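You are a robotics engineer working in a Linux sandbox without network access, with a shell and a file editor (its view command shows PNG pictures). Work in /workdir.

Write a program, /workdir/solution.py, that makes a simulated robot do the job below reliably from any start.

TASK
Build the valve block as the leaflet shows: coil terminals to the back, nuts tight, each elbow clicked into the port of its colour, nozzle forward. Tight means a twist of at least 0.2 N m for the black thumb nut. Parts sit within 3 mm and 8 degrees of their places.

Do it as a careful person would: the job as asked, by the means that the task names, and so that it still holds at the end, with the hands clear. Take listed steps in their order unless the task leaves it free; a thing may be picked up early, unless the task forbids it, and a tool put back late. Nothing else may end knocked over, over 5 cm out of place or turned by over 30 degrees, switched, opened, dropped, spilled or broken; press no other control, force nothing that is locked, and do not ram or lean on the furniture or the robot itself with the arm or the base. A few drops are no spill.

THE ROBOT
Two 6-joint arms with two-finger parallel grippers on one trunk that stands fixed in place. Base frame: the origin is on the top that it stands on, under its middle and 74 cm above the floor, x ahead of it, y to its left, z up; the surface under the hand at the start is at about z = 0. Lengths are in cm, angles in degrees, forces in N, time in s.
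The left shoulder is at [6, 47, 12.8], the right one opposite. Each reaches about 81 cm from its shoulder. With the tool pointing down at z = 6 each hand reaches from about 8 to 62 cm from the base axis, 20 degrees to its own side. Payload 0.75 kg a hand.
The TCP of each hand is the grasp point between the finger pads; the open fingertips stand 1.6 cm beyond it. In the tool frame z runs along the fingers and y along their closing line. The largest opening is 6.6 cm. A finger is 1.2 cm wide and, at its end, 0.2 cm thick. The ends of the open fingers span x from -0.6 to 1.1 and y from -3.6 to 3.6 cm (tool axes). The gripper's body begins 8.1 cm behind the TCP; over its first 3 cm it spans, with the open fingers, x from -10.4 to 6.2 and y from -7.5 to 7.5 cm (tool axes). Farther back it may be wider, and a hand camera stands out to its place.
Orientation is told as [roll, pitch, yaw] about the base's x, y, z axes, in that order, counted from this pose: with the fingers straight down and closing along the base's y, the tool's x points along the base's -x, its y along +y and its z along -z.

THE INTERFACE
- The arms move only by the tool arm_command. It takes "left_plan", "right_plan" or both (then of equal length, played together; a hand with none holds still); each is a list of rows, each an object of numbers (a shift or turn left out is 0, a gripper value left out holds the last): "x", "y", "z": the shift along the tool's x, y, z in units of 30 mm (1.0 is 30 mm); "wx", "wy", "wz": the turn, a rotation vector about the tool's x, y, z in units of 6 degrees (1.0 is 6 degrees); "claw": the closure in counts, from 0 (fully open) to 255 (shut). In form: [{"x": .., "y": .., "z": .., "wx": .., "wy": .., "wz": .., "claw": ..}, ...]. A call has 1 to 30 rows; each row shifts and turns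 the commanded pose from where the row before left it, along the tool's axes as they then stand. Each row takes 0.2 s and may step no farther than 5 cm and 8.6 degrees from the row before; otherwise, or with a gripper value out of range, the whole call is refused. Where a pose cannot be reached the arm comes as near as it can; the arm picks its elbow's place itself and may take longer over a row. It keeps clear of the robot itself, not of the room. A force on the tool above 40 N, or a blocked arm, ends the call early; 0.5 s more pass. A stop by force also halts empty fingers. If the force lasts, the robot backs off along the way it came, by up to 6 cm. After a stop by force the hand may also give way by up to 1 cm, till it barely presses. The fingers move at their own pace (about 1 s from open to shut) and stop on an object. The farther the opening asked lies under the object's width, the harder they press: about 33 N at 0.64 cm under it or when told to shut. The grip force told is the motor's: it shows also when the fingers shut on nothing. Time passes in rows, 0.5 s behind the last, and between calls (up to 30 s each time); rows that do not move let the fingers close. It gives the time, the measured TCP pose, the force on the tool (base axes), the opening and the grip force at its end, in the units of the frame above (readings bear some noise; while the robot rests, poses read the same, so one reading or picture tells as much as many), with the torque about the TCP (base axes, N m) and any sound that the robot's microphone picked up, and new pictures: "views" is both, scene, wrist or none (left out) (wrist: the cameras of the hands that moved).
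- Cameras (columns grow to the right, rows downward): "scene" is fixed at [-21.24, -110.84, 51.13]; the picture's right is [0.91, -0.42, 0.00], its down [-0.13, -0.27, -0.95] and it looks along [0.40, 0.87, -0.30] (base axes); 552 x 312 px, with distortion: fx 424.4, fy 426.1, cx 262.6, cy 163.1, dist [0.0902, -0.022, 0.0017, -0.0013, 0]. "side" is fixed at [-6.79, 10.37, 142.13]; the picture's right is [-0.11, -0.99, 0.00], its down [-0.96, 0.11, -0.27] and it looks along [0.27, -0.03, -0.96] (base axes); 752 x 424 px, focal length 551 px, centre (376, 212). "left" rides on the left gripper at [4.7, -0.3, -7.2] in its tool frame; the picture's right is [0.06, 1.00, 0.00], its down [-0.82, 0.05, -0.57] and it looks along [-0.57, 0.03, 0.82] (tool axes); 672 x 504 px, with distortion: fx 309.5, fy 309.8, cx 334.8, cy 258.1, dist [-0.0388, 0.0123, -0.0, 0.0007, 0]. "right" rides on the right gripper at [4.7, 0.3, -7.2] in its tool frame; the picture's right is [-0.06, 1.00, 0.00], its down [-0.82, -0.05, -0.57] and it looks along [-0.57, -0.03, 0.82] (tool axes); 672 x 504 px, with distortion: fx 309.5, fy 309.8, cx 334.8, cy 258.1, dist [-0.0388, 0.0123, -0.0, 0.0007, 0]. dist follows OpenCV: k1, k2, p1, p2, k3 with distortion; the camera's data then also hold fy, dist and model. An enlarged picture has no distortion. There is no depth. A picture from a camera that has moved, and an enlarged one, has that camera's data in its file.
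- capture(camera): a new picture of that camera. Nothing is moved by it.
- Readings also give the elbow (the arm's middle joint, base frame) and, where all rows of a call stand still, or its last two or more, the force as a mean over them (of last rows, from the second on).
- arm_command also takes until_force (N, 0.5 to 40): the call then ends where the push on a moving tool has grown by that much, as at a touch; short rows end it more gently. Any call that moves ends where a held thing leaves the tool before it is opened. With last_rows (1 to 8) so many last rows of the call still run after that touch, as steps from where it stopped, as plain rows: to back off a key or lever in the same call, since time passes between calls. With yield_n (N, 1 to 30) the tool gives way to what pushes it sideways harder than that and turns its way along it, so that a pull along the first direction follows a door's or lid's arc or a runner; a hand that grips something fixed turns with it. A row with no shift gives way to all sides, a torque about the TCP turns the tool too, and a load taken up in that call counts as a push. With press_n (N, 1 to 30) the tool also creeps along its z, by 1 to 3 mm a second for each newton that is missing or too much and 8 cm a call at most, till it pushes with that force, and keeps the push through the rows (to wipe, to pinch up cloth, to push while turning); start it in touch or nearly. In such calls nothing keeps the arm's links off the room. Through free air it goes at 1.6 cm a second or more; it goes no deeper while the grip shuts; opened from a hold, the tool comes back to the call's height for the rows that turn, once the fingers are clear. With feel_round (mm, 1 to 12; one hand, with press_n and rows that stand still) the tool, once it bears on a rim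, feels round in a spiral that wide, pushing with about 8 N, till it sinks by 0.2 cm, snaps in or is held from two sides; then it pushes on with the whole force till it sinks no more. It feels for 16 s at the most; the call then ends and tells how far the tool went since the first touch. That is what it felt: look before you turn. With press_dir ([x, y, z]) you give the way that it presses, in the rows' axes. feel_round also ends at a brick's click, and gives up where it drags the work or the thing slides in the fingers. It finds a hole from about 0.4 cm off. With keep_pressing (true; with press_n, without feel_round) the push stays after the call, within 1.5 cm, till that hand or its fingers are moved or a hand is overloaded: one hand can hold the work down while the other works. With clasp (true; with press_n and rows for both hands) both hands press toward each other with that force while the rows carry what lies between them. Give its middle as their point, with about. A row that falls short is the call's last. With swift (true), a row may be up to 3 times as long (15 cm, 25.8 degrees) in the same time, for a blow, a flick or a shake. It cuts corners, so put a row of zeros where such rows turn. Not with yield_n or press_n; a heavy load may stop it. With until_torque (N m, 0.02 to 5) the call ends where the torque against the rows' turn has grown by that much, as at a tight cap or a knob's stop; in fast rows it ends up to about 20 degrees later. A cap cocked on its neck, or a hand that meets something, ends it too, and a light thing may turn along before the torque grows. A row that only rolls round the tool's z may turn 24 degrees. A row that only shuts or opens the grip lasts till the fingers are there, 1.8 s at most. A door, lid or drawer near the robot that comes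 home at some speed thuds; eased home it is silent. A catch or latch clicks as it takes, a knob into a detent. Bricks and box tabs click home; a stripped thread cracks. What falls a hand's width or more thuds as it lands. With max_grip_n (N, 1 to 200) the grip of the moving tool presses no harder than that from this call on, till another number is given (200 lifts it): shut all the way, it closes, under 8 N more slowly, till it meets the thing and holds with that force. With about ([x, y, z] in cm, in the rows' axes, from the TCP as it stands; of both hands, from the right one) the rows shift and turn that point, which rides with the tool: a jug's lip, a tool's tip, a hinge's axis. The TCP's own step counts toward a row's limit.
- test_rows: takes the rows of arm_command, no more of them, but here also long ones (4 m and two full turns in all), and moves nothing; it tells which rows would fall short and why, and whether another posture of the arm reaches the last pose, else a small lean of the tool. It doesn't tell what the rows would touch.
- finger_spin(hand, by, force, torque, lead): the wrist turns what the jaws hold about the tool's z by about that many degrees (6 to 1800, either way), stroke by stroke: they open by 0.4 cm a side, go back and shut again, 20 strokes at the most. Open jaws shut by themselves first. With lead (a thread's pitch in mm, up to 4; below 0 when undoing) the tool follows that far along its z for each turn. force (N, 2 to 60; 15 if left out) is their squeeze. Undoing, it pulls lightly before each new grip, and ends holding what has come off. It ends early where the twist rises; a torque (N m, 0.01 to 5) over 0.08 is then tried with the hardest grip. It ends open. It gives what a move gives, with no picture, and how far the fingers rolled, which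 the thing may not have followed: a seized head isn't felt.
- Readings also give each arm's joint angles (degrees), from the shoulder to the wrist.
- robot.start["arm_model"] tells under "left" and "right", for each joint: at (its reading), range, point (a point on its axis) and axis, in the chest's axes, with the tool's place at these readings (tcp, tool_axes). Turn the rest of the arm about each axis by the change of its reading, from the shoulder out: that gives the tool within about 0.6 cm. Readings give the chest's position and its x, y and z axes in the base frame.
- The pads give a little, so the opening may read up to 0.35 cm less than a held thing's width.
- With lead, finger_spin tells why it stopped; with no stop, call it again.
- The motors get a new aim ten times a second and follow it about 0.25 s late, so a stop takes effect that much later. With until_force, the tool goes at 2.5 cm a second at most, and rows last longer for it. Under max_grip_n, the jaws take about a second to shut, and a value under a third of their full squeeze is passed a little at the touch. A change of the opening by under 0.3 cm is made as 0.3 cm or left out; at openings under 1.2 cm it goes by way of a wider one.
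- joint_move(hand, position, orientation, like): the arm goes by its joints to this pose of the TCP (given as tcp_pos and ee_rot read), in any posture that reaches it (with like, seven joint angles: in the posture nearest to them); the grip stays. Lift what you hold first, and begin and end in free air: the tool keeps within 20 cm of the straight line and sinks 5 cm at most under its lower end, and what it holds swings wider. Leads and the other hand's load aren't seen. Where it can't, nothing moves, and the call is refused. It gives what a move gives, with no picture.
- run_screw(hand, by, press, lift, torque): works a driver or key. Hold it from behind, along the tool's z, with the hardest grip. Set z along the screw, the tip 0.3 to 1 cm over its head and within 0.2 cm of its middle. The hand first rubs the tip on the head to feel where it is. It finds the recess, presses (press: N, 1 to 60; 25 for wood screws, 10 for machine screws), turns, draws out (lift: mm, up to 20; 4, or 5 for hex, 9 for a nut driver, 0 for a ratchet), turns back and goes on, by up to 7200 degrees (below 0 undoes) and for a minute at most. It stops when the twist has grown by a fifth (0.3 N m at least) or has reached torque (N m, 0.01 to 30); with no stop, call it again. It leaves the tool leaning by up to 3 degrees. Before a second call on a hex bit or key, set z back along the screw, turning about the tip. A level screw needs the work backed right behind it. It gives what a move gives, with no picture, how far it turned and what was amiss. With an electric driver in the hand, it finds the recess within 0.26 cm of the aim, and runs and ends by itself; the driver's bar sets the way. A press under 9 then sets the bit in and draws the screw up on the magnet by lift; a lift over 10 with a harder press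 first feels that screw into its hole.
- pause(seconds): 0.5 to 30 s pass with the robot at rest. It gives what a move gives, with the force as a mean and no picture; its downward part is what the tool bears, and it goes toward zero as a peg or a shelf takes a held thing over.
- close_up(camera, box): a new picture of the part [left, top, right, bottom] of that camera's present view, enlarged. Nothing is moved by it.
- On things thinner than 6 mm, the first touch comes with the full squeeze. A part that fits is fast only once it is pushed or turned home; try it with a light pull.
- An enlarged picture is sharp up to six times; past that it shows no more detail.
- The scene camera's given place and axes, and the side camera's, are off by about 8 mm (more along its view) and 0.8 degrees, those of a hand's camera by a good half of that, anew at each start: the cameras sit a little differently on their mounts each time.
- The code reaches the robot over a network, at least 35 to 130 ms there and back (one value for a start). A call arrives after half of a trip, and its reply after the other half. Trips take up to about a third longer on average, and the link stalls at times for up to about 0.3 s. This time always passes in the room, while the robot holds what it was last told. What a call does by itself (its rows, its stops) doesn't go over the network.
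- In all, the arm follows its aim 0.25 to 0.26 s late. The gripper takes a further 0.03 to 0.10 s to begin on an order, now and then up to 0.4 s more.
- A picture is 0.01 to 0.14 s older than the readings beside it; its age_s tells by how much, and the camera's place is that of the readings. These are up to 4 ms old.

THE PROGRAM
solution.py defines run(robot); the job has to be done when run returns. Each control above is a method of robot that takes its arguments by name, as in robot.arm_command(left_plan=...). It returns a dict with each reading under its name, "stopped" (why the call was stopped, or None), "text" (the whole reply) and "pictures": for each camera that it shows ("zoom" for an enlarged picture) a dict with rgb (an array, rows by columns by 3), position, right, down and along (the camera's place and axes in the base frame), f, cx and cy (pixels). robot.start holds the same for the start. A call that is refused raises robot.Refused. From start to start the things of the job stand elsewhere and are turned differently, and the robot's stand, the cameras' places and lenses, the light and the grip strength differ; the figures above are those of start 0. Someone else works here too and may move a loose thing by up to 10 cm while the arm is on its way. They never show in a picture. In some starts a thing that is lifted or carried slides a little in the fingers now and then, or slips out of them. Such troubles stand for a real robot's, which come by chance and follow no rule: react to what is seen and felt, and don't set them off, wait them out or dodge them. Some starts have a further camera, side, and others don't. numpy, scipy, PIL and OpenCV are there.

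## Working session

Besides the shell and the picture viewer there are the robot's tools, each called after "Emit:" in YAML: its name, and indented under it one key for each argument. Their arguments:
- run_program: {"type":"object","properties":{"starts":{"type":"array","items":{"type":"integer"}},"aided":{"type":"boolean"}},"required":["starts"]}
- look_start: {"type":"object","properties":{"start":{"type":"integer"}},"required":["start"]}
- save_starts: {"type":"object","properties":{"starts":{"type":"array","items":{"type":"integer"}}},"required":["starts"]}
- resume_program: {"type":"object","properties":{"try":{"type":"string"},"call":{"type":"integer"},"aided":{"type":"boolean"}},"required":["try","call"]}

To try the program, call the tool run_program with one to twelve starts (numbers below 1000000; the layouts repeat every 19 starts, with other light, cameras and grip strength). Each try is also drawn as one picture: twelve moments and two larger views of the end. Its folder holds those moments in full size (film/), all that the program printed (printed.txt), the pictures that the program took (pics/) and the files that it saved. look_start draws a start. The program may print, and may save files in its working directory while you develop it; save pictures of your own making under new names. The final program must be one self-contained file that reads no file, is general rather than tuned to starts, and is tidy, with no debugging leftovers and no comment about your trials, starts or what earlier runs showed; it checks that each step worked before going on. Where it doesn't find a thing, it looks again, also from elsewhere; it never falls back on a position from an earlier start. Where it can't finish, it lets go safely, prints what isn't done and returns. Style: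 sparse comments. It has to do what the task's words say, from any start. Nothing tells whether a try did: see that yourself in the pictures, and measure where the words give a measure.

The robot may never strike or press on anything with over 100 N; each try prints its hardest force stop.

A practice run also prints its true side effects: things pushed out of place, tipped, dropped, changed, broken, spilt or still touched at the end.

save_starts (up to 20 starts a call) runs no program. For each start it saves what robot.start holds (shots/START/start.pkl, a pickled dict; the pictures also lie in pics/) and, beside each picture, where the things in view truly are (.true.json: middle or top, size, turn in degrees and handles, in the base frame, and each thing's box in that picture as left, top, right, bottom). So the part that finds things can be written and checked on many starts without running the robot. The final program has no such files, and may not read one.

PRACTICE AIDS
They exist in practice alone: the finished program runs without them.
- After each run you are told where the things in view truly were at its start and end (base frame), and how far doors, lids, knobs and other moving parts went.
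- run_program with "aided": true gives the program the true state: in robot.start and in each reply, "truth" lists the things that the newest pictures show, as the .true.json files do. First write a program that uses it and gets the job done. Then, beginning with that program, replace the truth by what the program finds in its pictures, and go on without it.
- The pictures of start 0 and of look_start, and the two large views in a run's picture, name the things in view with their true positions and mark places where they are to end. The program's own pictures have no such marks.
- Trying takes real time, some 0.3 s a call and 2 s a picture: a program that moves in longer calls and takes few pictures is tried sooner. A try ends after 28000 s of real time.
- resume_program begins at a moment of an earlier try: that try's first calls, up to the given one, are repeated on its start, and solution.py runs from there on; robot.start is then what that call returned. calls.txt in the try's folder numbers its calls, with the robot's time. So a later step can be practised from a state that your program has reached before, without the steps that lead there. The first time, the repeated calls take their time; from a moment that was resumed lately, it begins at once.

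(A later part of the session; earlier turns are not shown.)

View /tmp/m.png

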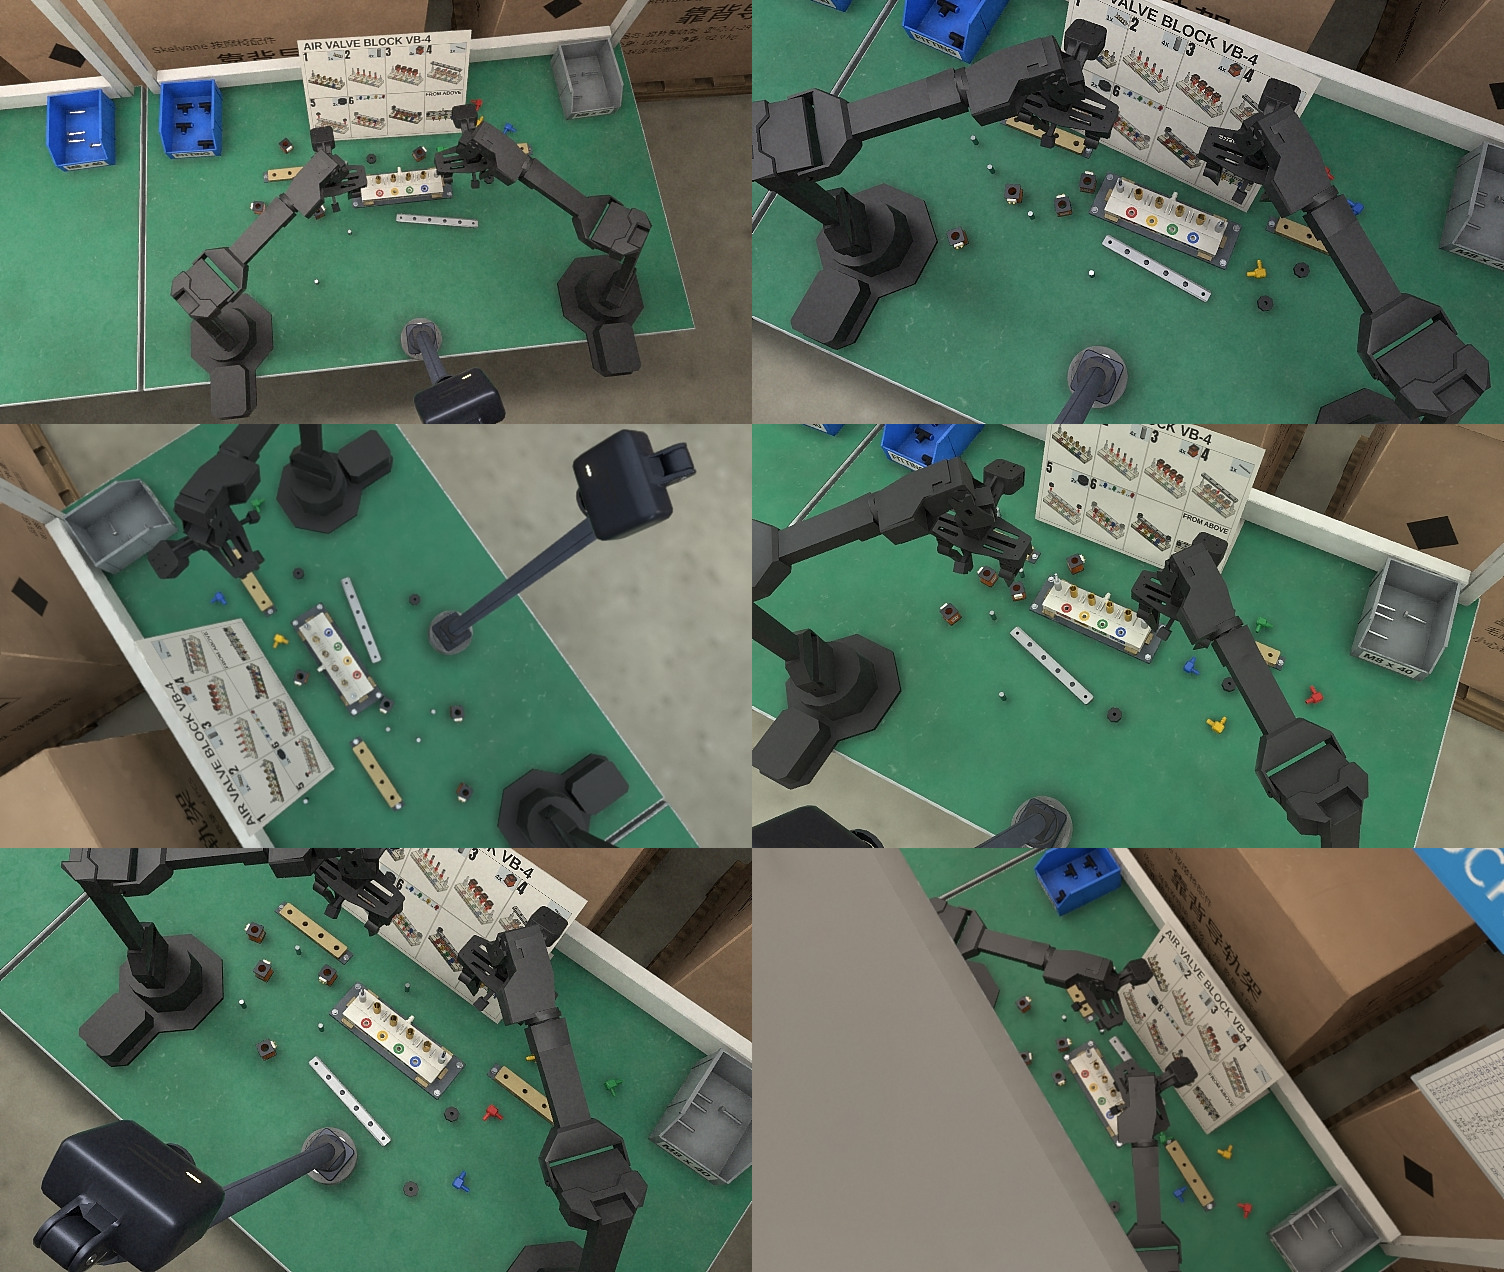

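```bash
cd /workdir; python3 -c "
from PIL import Image
import glob,os
ims=[Image.open(f'shots/{s}/pics/000_side.png') for s in range(19)]
for k in (1,2):
  W=Image.new('RGB',(752*2,424*(3 if k==1 else 4)))
  for i,im in enumerate(ims[6*k:6*k+(6 if k==1 else 7)]): W.paste(im,((i%2)*752,(i//2)*424))
  W.save(f'/tmp/m{k}.png')
"
cat > solution.py <<'E'
def run(robot):
    robot.close_up(camera='side', box=[290,25,480,140])
    robot.close_up(camera='side', box=[296,45,390,95])
    robot.close_up(camera='side', box=[385,40,475,95])
    robot.close_up(camera='side', box=[296,88,390,140])
    robot.close_up(camera='scene', box=[320,85,430,200])
    robot.close_up(camera='scene', box=[260,150,350,225])
    robot.close_up(camera='right', box=[270,280,470,400])
    robot.close_up(camera='right', box=[270,390,470,504])
    robot.close_up(camera='right', box=[320,130,470,250])
    robot.close_up(camera='right', box=[310,225,420,285])
    robot.close_up(camera='left', box=[150,280,350,400])
    robot.close_up(camera='left', box=[150,390,350,504])
    robot.close_up(camera='left', box=[280,40,420,190])
    robot.close_up(camera='left', box=[460,90,550,230])
E
```

```text
(no output)
```

Emit:
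run_program:
  starts: [0]

```text
start 0: the program ran to its end; ended at 1 s after 14 calls; force stops 0; side effects: none; picture: runs/002_start0/film.png
truly, at the start (base frame, cm): valve plunger middle [29.2, 14.9, 1.4], turned 38.0 degrees; valve coil middle [49.2, -6.2, 1.4], turned -152.0 degrees; valve plunger middle [48.5, 14.1, 1.4], turned -91.0 degrees; valve coil middle [55.4, 30.0, 1.4], turned 125.0 degrees; valve plunger middle [29.8, 37.2, 1.4], turned -23.0 degrees; valve coil middle [35.8, 22.6, 1.4], turned -157.0 degrees; valve plunger middle [17.1, 24.6, 1.4], turned 27.0 degrees; valve coil middle [38.7, 38.6, 1.4], turned -12.0 degrees; clamp bar middle [30.1, -8.4, 0.5], turned -101.0 degrees; red hose elbow middle [62.5, -23.8, 0.8], turned 105.0 degrees; yellow hose elbow middle [57.6, -23.6, 0.8], turned 4.0 degrees; green hose elbow middle [49.3, -12.8, 0.8], turned -136.0 degrees; blue hose elbow middle [53.6, -31.9, 0.8], turned -179.0 degrees; black thumb nut middle [49.4, 7.1, 0.8], turned -166.0 degrees; black thumb nut middle [40.1, -23.9, 0.8], turned -166.0 degrees; air manifold middle [41.4, 0.0, 4.6], turned -90.0 degrees
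truly, at the end (base frame, cm): valve plunger middle [29.2, 14.9, 1.4], turned 38.0 degrees; valve coil middle [49.2, -6.2, 1.4], turned -152.0 degrees; valve plunger middle [48.5, 14.1, 1.4], turned -91.0 degrees; valve coil middle [55.4, 30.0, 1.4], turned 125.0 degrees; valve plunger middle [29.8, 37.2, 1.4], turned -23.0 degrees; valve coil middle [35.8, 22.6, 1.4], turned -157.0 degrees; valve plunger middle [17.1, 24.6, 1.4], turned 27.0 degrees; valve coil middle [38.7, 38.6, 1.4], turned -12.0 degrees; clamp bar middle [30.1, -8.4, 0.5], turned -101.0 degrees; red hose elbow middle [62.5, -23.8, 0.8], turned 105.0 degrees; yellow hose elbow middle [57.6, -23.6, 0.8], turned 4.0 degrees; green hose elbow middle [49.3, -12.8, 0.8], turned -136.0 degrees; blue hose elbow middle [53.6, -31.9, 0.8], turned -179.0 degrees; black thumb nut middle [49.4, 7.1, 0.8], turned -166.0 degrees; black thumb nut middle [40.1, -23.9, 0.8], turned -166.0 degrees; air manifold middle [41.4, 0.0, 4.6], turned -90.0 degrees
```

View /tmp/m1.png

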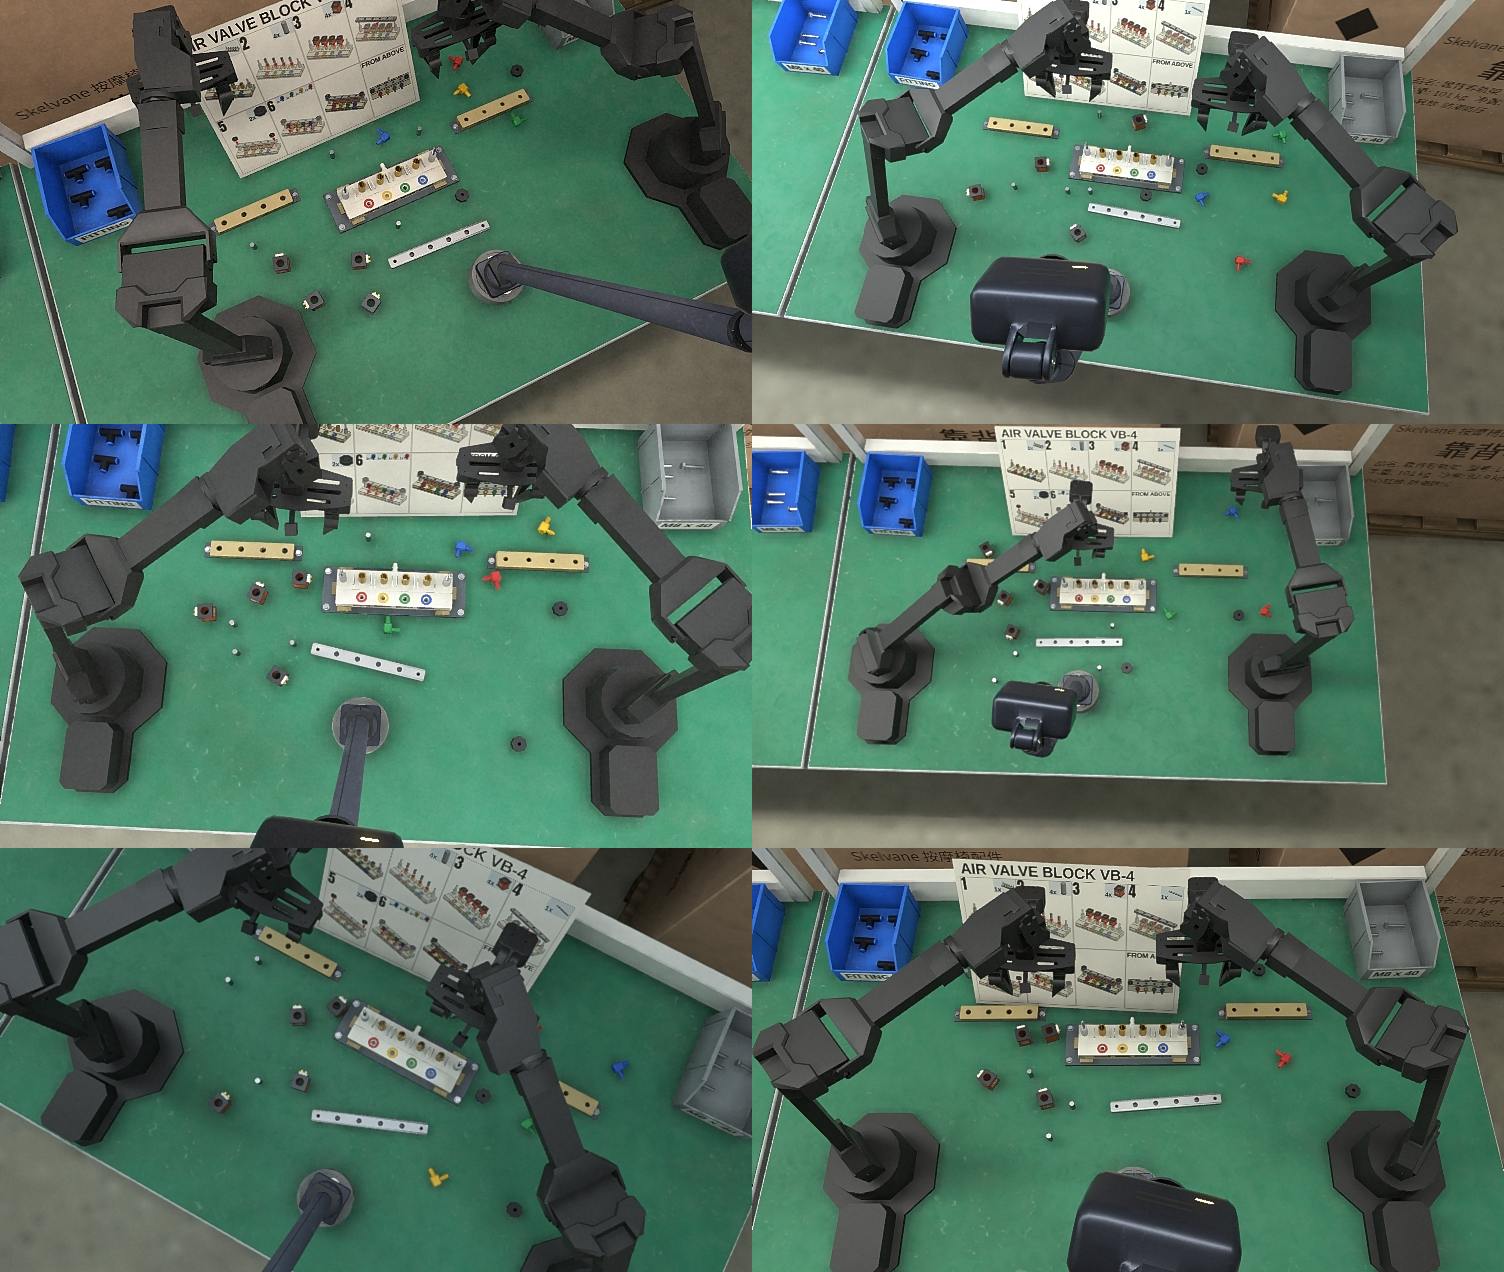

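View /tmp/m2.png

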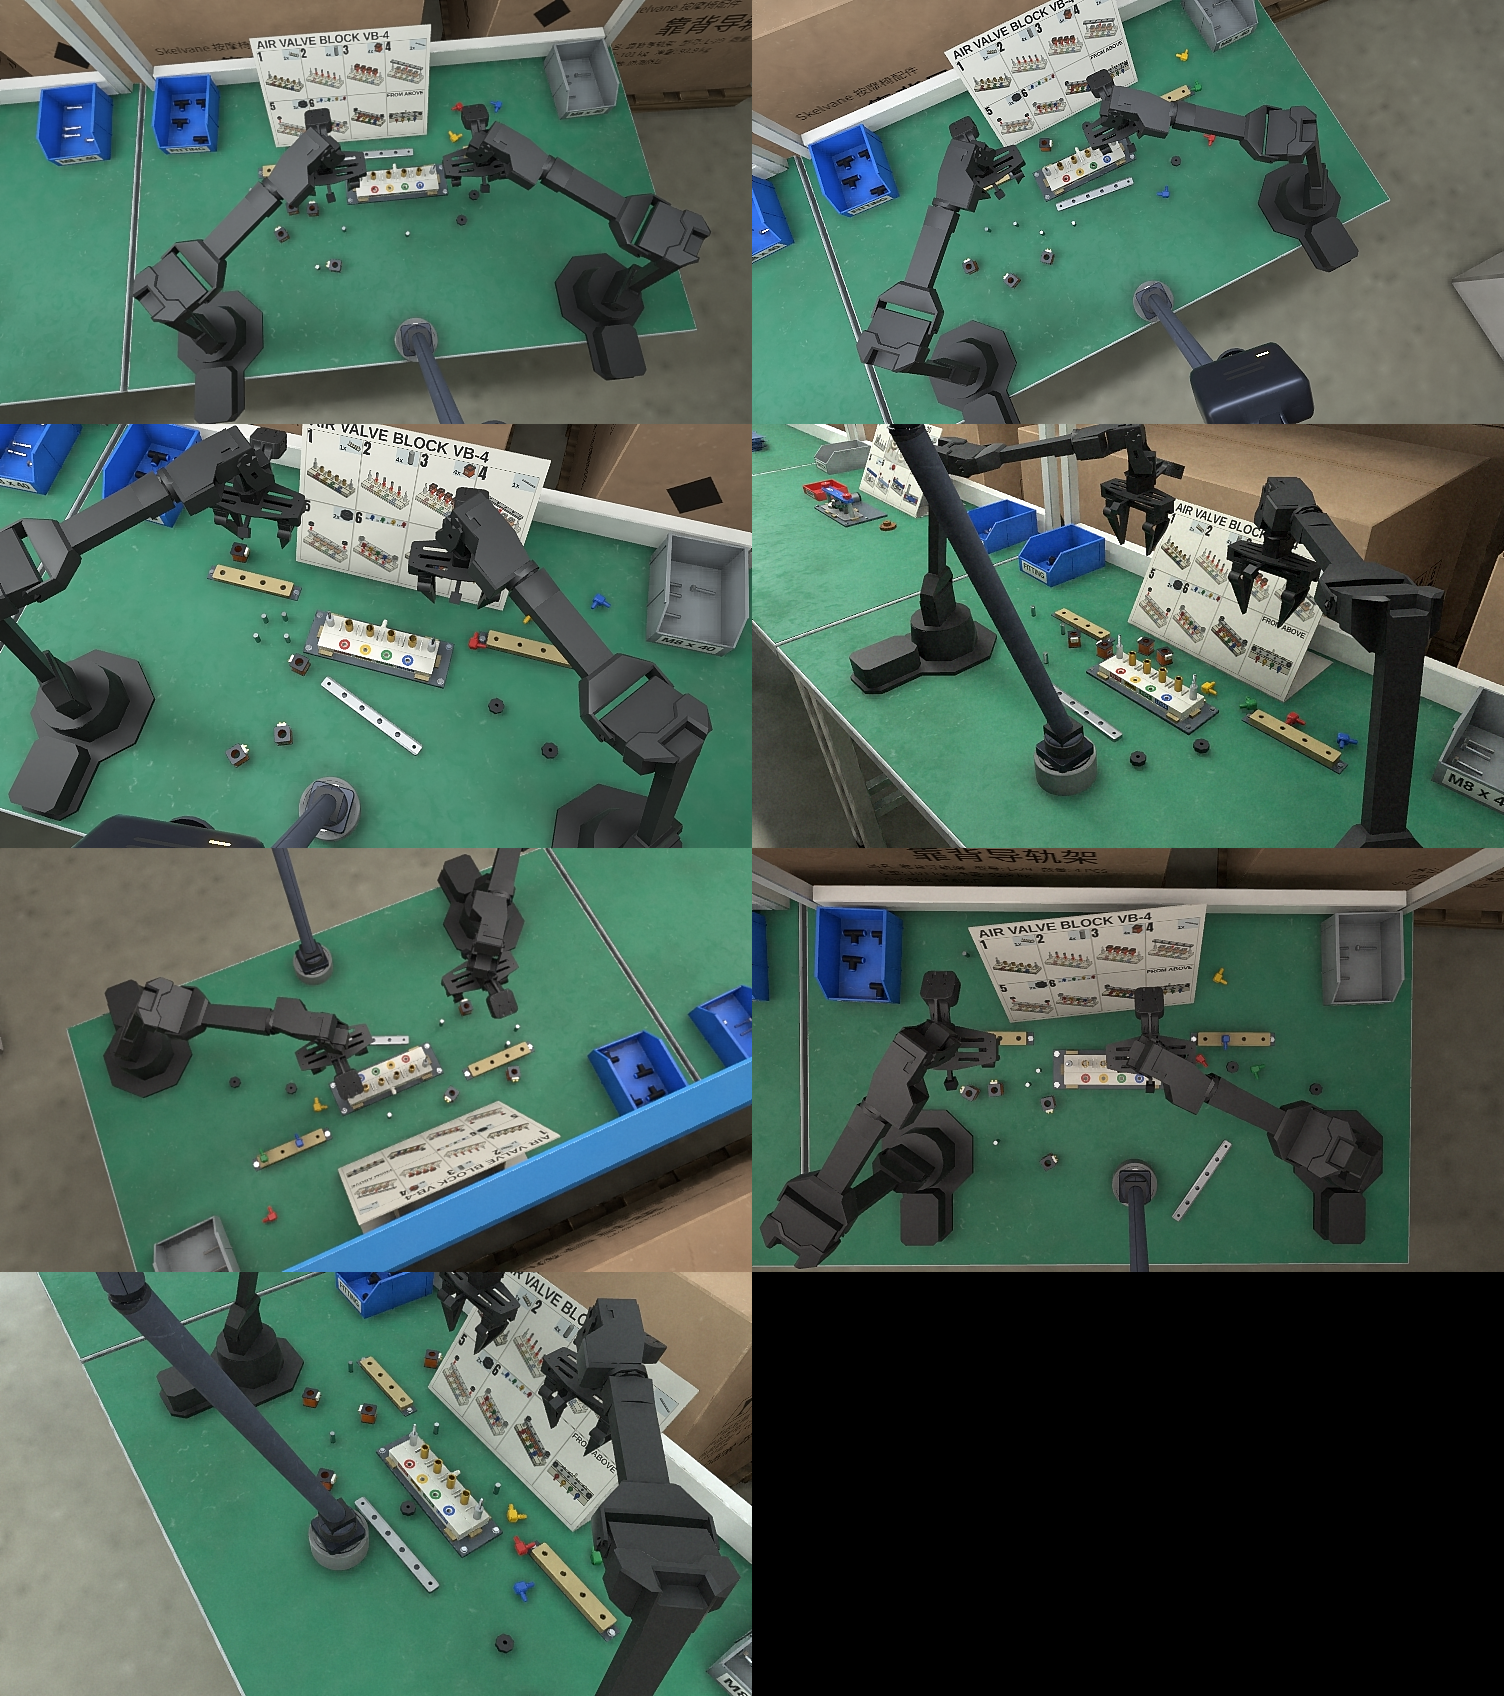

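```bash
cd /workdir; ls runs/002_start0 runs/002_start0/pics; cat runs/002_start0/calls.txt; python3 -c "
from PIL import Image
import glob
for f in sorted(glob.glob('runs/002_start0/pics/*.png')): print(f, Image.open(f).size)"; cat runs/002_start0/pics/007*.json
```

```text
runs/002_start0:
calls.txt
film
film.png
pics
printed.txt
solution.py

runs/002_start0/pics:
000_left.json
000_left.png
000_right.json
000_right.png
000_scene.json
000_scene.png
000_side.json
000_side.png
001_zoom.json
001_zoom.png
002_zoom.json
002_zoom.png
003_zoom.json
003_zoom.png
004_zoom.json
004_zoom.png
005_zoom.json
005_zoom.png
006_zoom.json
006_zoom.png
007_zoom.json
007_zoom.png
008_zoom.json
008_zoom.png
009_zoom.json
009_zoom.png
010_zoom.json
010_zoom.png
011_zoom.json
011_zoom.png
012_zoom.json
012_zoom.png
013_zoom.json
013_zoom.png
014_zoom.json
014_zoom.png
1 0.1 s close_up
2 0.2 s close_up
3 0.2 s close_up
4 0.3 s close_up
5 0.4 s close_up
6 0.5 s close_up
7 0.6 s close_up
8 0.7 s close_up
9 0.8 s close_up
10 0.8 s close_up
11 0.9 s close_up
12 1.0 s close_up
13 1.1 s close_up
14 1.2 s close_up
runs/002_start0/pics/000_left.png (672, 504)
runs/002_start0/pics/000_right.png (672, 504)
runs/002_start0/pics/000_scene.png (552, 312)
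runs/002_start0/pics/000_side.png (752, 424)
runs/002_start0/pics/001_zoom.png (752, 424)
runs/002_start0/pics/002_zoom.png (752, 424)
runs/002_start0/pics/003_zoom.png (752, 424)
runs/002_start0/pics/004_zoom.png (752, 424)
runs/002_start0/pics/005_zoom.png (552, 315)
runs/002_start0/pics/006_zoom.png (552, 315)
runs/002_start0/pics/007_zoom.png (672, 506)
runs/002_start0/pics/008_zoom.png (672, 506)
runs/002_start0/pics/009_zoom.png (672, 506)
runs/002_start0/pics/010_zoom.png (672, 506)
runs/002_start0/pics/011_zoom.png (672, 506)
runs/002_start0/pics/012_zoom.png (672, 506)
runs/002_start0/pics/013_zoom.png (672, 506)
runs/002_start0/pics/014_zoom.png (672, 506)
{"position": [28.33, -12.15, 33.89], "right": [0.0547, 0.9984, -0.0146], "down": [0.8201, -0.0366, 0.571], "along": [0.5696, -0.0432, -0.8208], "f": 1027.8, "cx": 217.2, "cy": -22.2, "age_s": 0.053}
```

```bash
cd /workdir; cat > mont.py <<'E'
import sys
from PIL import Image
def mont(files,out,cols=2,scale=1.0,rot=0):
    ims=[Image.open(f).convert('RGB') for f in files]
    if rot: ims=[i.rotate(rot) for i in ims]
    if scale!=1: ims=[i.resize((int(i.width*scale),int(i.height*scale)),Image.LANCZOS) for i in ims]
    w=max(i.width for i in ims);h=max(i.height for i in ims)
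    W=Image.new('RGB',(w*cols,h*((len(ims)+cols-1)//cols)))
    for k,i in enumerate(ims): W.paste(i,((k%cols)*w,(k//cols)*h))
    W.save(out)
if __name__=='__main__':
    mont(sys.argv[5:],sys.argv[1],int(sys.argv[2]),float(sys.argv[3]),int(sys.argv[4]))
E
P=runs/002_start0/pics; python3 mont.py /tmp/a.png 2 1 0 $P/00[2-6]_zoom.png;  python3 mont.py /tmp/b.png 2 1 180 $P/009_zoom.png $P/010_zoom.png $P/013_zoom.png $P/014_zoom.png $P/011_zoom.png $P/007_zoom.png
```

```text
(no output)
```

View /tmp/a.png

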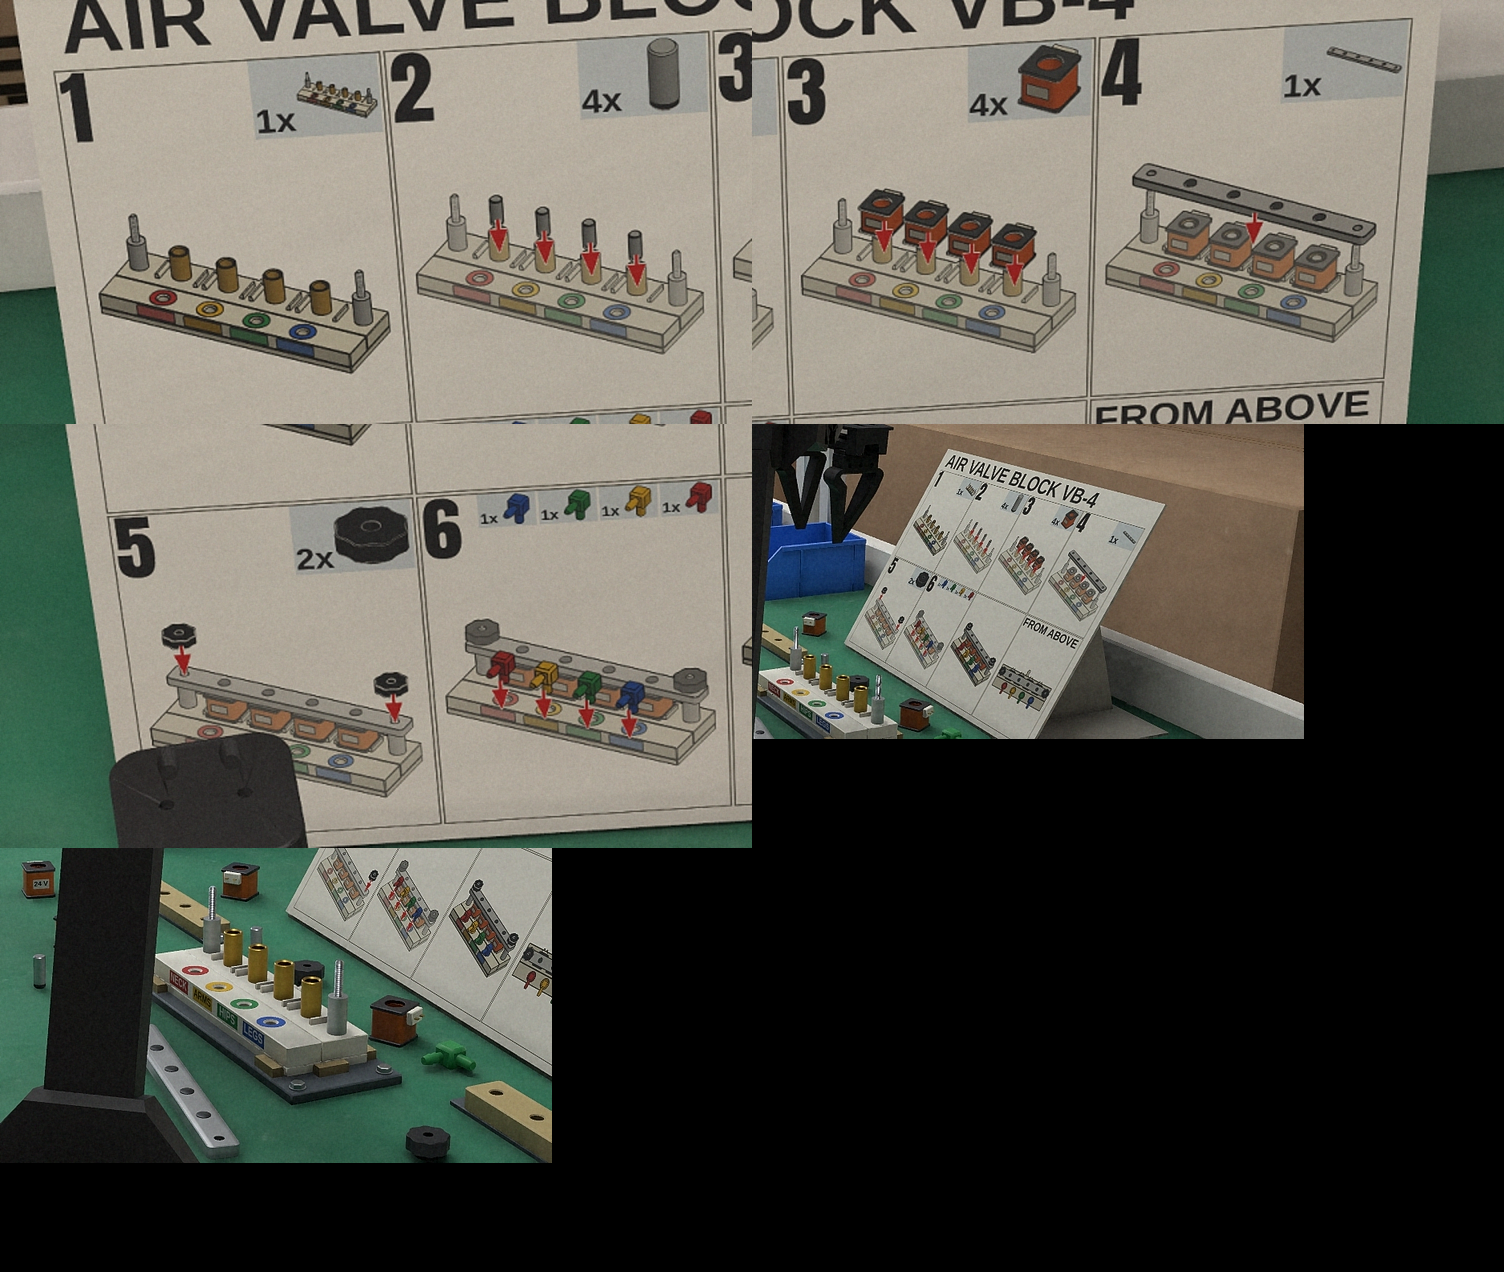

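View /tmp/b.png

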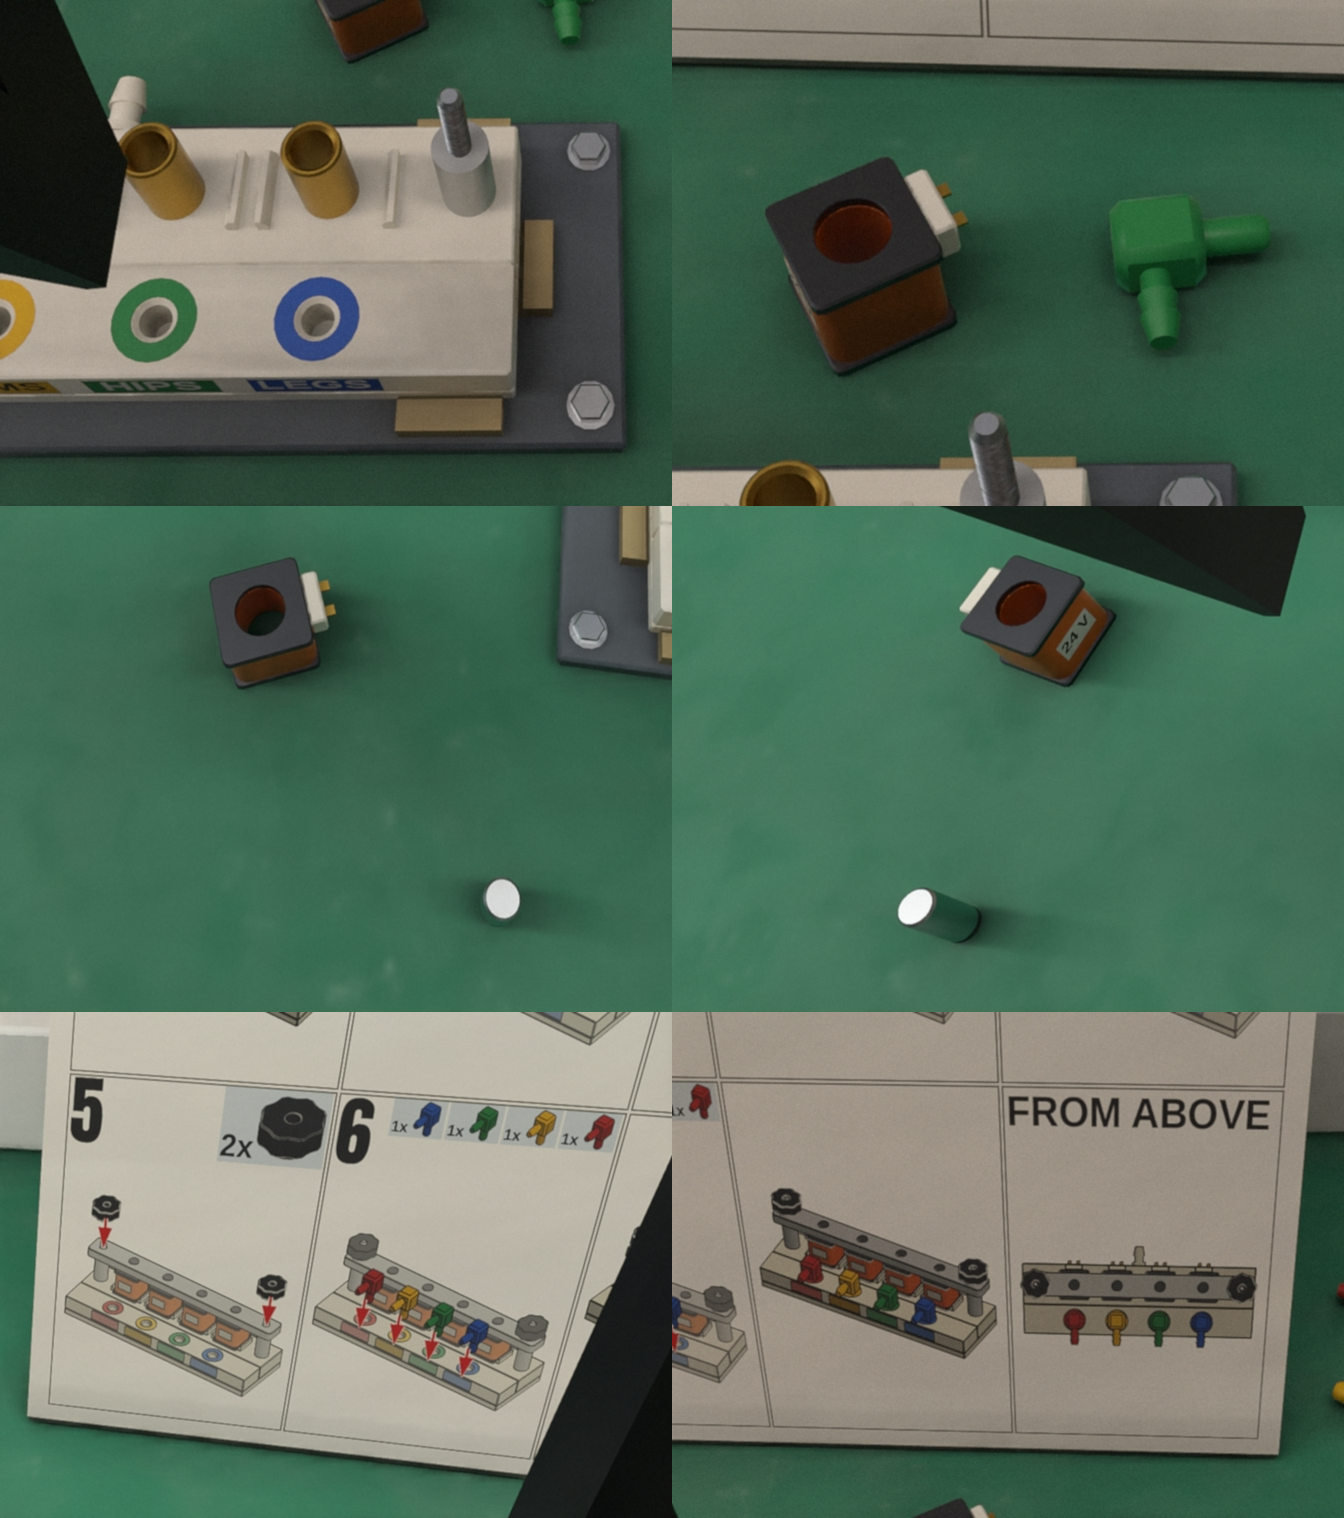

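```bash
cd /workdir; cat > solution.py <<'E'
import numpy as np, time
from scipy.spatial.transform import Rotation as Rot
R0=np.diag([-1.,1,-1])
def pose(r,h): return np.array(r[h+'_tcp_pos']), Rot.from_euler('xyz',r[h+'_ee_rot'],degrees=True).as_matrix()@R0
def show(tag,r,h='left'):
    print(tag,r['t'],r[h+'_tcp_pos'],r[h+'_ee_rot'],r[h+'_force'],r[h+'_joint angles'],r[h+'_opening'],r['stopped'])
def run(robot):
    print([a for a in dir(robot) if not a.startswith('_')])
    r=robot.start; show('start',r)
    r=robot.arm_command(left_plan=[{}]); show('zero',r); print(r['text']); print(r.keys())
    for i in range(2):
        r=robot.arm_command(left_plan=[{}]); show('zero',r)
    r=robot.arm_command(left_plan=[{'z':1}]*4); show('down12',r)
    for i in range(2):
        r=robot.arm_command(left_plan=[{}]); show('zero',r)
    for ax in 'xyz':
        for s in [1]*6+[-1]*12+[1]*6:
            r=robot.arm_command(left_plan=[{ax:s/30}]); show(ax+str(s),r)
    for ax in ['wx','wy','wz']:
        for s in [1]*4+[-1]*8+[1]*4:
            r=robot.arm_command(left_plan=[{ax:s/12}]); show(ax+str(s),r)
    for c in [50,100,150,200,220,230,240,255,200,100,0]:
        r=robot.arm_command(left_plan=[{'claw':c}]); print(c,r['t'],r['left_opening'],r['left_grip_force'])
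    r=robot.test_rows(left_plan=[{'x':-10},{'x':-10},{'wy':15}]); print(r)
    r=robot.joint_move(hand='left',position=[30,20,15],orientation=[0,0,60]); print(r['text'])
    r=robot.arm_command(left_plan=[{}]); show('zero',r)
    r=robot.pause(seconds=1); print(r['text'])
E
```

```text
(no output)
```

Emit:
run_program:
  starts: [0]

```text
start 0: the program ran to its end; ended at 117 s after 141 calls; force stops 0; side effects: none; picture: runs/003_start0/film.png
truly, at the start (base frame, cm): valve plunger middle [29.2, 14.9, 1.4], turned 38.0 degrees; valve coil middle [49.2, -6.2, 1.4], turned -152.0 degrees; valve plunger middle [48.5, 14.1, 1.4], turned -91.0 degrees; valve coil middle [55.4, 30.0, 1.4], turned 125.0 degrees; valve plunger middle [29.8, 37.2, 1.4], turned -23.0 degrees; valve coil middle [35.8, 22.6, 1.4], turned -157.0 degrees; valve plunger middle [17.1, 24.6, 1.4], turned 27.0 degrees; valve coil middle [38.7, 38.6, 1.4], turned -12.0 degrees; clamp bar middle [30.1, -8.4, 0.5], turned -101.0 degrees; red hose elbow middle [62.5, -23.8, 0.8], turned 105.0 degrees; yellow hose elbow middle [57.6, -23.6, 0.8], turned 4.0 degrees; green hose elbow middle [49.3, -12.8, 0.8], turned -136.0 degrees; blue hose elbow middle [53.6, -31.9, 0.8], turned -179.0 degrees; black thumb nut middle [49.4, 7.1, 0.8], turned -166.0 degrees; black thumb nut middle [40.1, -23.9, 0.8], turned -166.0 degrees; air manifold middle [41.4, 0.0, 4.6], turned -90.0 degrees
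truly, at the end (base frame, cm): valve plunger middle [29.2, 14.9, 1.4], turned 38.0 degrees; valve coil middle [49.2, -6.2, 1.4], turned -152.0 degrees; valve plunger middle [48.5, 14.1, 1.4], turned -91.0 degrees; valve coil middle [55.4, 30.0, 1.4], turned 125.0 degrees; valve plunger middle [29.8, 37.2, 1.4], turned -23.0 degrees; valve coil middle [35.8, 22.6, 1.4], turned -157.0 degrees; valve plunger middle [17.1, 24.6, 1.4], turned 27.0 degrees; valve coil middle [38.7, 38.6, 1.4], turned -12.0 degrees; clamp bar middle [30.1, -8.4, 0.5], turned -101.0 degrees; red hose elbow middle [62.5, -23.8, 0.8], turned 105.0 degrees; yellow hose elbow middle [57.6, -23.6, 0.8], turned 4.0 degrees; green hose elbow middle [49.3, -12.8, 0.8], turned -136.0 degrees; blue hose elbow middle [53.6, -31.9, 0.8], turned -179.0 degrees; black thumb nut middle [49.4, 7.1, 0.8], turned -166.0 degrees; black thumb nut middle [40.1, -23.9, 0.8], turned -166.0 degrees; air manifold middle [41.4, 0.0, 4.6], turned -90.0 degrees
None
wz1 98.2 [30.73, 17.22, 14.62] [1.0, 0.9, 0.9] [-2.0, 1.9, -1.0] [50.3, 7.9, 0.0, 95.7, 0.1, 77.6, 51.1] 6.61 None
wz1 99.0 [30.81, 17.16, 14.63] [0.9, 0.7, 0.9] [0.0, 0.0, -0.5] [50.3, 7.9, 0.0, 95.7, 0.0, 77.5, 51.1] 6.61 None
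wz1 99.8 [30.78, 17.21, 14.63] [1.0, 0.8, 0.5] [-1.6, 1.1, -0.7] [50.2, 7.9, 0.0, 95.7, 0.0, 77.6, 50.7] 6.61 None
wz1 100.6 [30.84, 17.18, 14.63] [0.9, 0.7, 0.0] [-1.5, 0.6, -0.5] [50.2, 7.9, 0.0, 95.7, 0.0, 77.5, 50.2] 6.61 None
50 101.5 5.31 0.0
100 102.5 4.0 0.0
150 103.5 2.7 0.1
200 104.5 1.39 0.0
220 105.7 0.99 0.1
230 107.0 0.61 0.0
240 108.2 0.38 0.1
255 109.5 0.0 25.9
200 110.5 1.39 0.1
100 111.7 4.0 0.0
0 113.0 6.61 0.1
{'stopped': None, 'text': 'left hand would fall short: row 1, 2, 3 (row 1: the arm is stretched; short by 7.3 cm and 0.0 degrees; no clear posture reaches the last pose from here)', 'left hand would fall short': 'row 1, 2, 3 (row 1: the arm is stretched; short by 7.3 cm and 0.0 degrees; no clear posture reaches the last pose from here)', 'pictures': {}}
t: 114.6
left_tcp_pos: [29.83, 19.87, 14.09]
left_ee_rot: [1.4, -0.3, 59.3]
left_force: [3.8, -2.8, 0.0]
left_moment: [0.03, 0.06, -0.03]
left_opening: 6.61
left_grip_force: 0.0
left_joint angles: [48.6, 3.5, 0.0, 102.6, 0.2, 75.3, 107.8]
left_elbow: [11.24, 41.2, 42.41]
right_tcp_pos: [32.95, -12.63, 26.65]
right_ee_rot: [-0.9, 0.4, 0.2]
right_force: [0.4, 0.1, 0.7]
right_moment: [0.0, 0.0, 0.01]
right_opening: 6.61
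right_grip_force: 0.0
right_joint angles: [52.0, 17.8, 0.0, 58.5, -0.3, 104.7, 51.7]
right_elbow: [15.1, -35.32, 39.5]
chest position: [-0.01, -0.0, 12.8]
chest axes: [[1.0, 0.0, 0.0], [0.0, 1.0, 0.0], [0.0, 0.0, 1.0]]
zero 115.4 [29.82, 19.88, 14.1] [1.4, -0.3, 59.5] [3.3, -3.8, 0.5] [48.6, 3.5, 0.0, 102.6, 0.2, 75.3, 108.0] 6.61 None
t: 116.9
left_tcp_pos: [29.82, 19.89, 14.1]
left_ee_rot: [1.4, -0.3, 59.5]
left_force: [3.4, -3.2, 0.2]
left_mean force: [3.17, -3.74, 0.41]
left_moment: [0.03, 0.07, -0.06]
left_opening: 6.61
left_grip_force: 0.1
left_joint angles: [48.6, 3.5, 0.0, 102.6, 0.2, 75.3, 108.0]
left_elbow: [11.08, 41.2, 42.4]
right_tcp_pos: [32.95, -12.63, 26.65]
right_ee_rot: [-0.9, 0.4, 0.2]
right_force: [0.3, 0.6, 0.8]
right_mean force: [0.22, -0.15, -0.05]
right_moment: [-0.01, 0.0, -0.01]
right_opening: 6.61
right_grip_force: 0.0
right_joint angles: [52.0, 17.8, 0.0, 58.5, -0.3, 104.7, 51.7]
right_elbow: [15.1, -35.32, 39.5]
chest position: [-0.01, -0.0, 12.8]
chest axes: [[1.0, 0.0, 0.0], [0.0, 1.0, 0.0], [0.0, 0.0, 1.0]]
```

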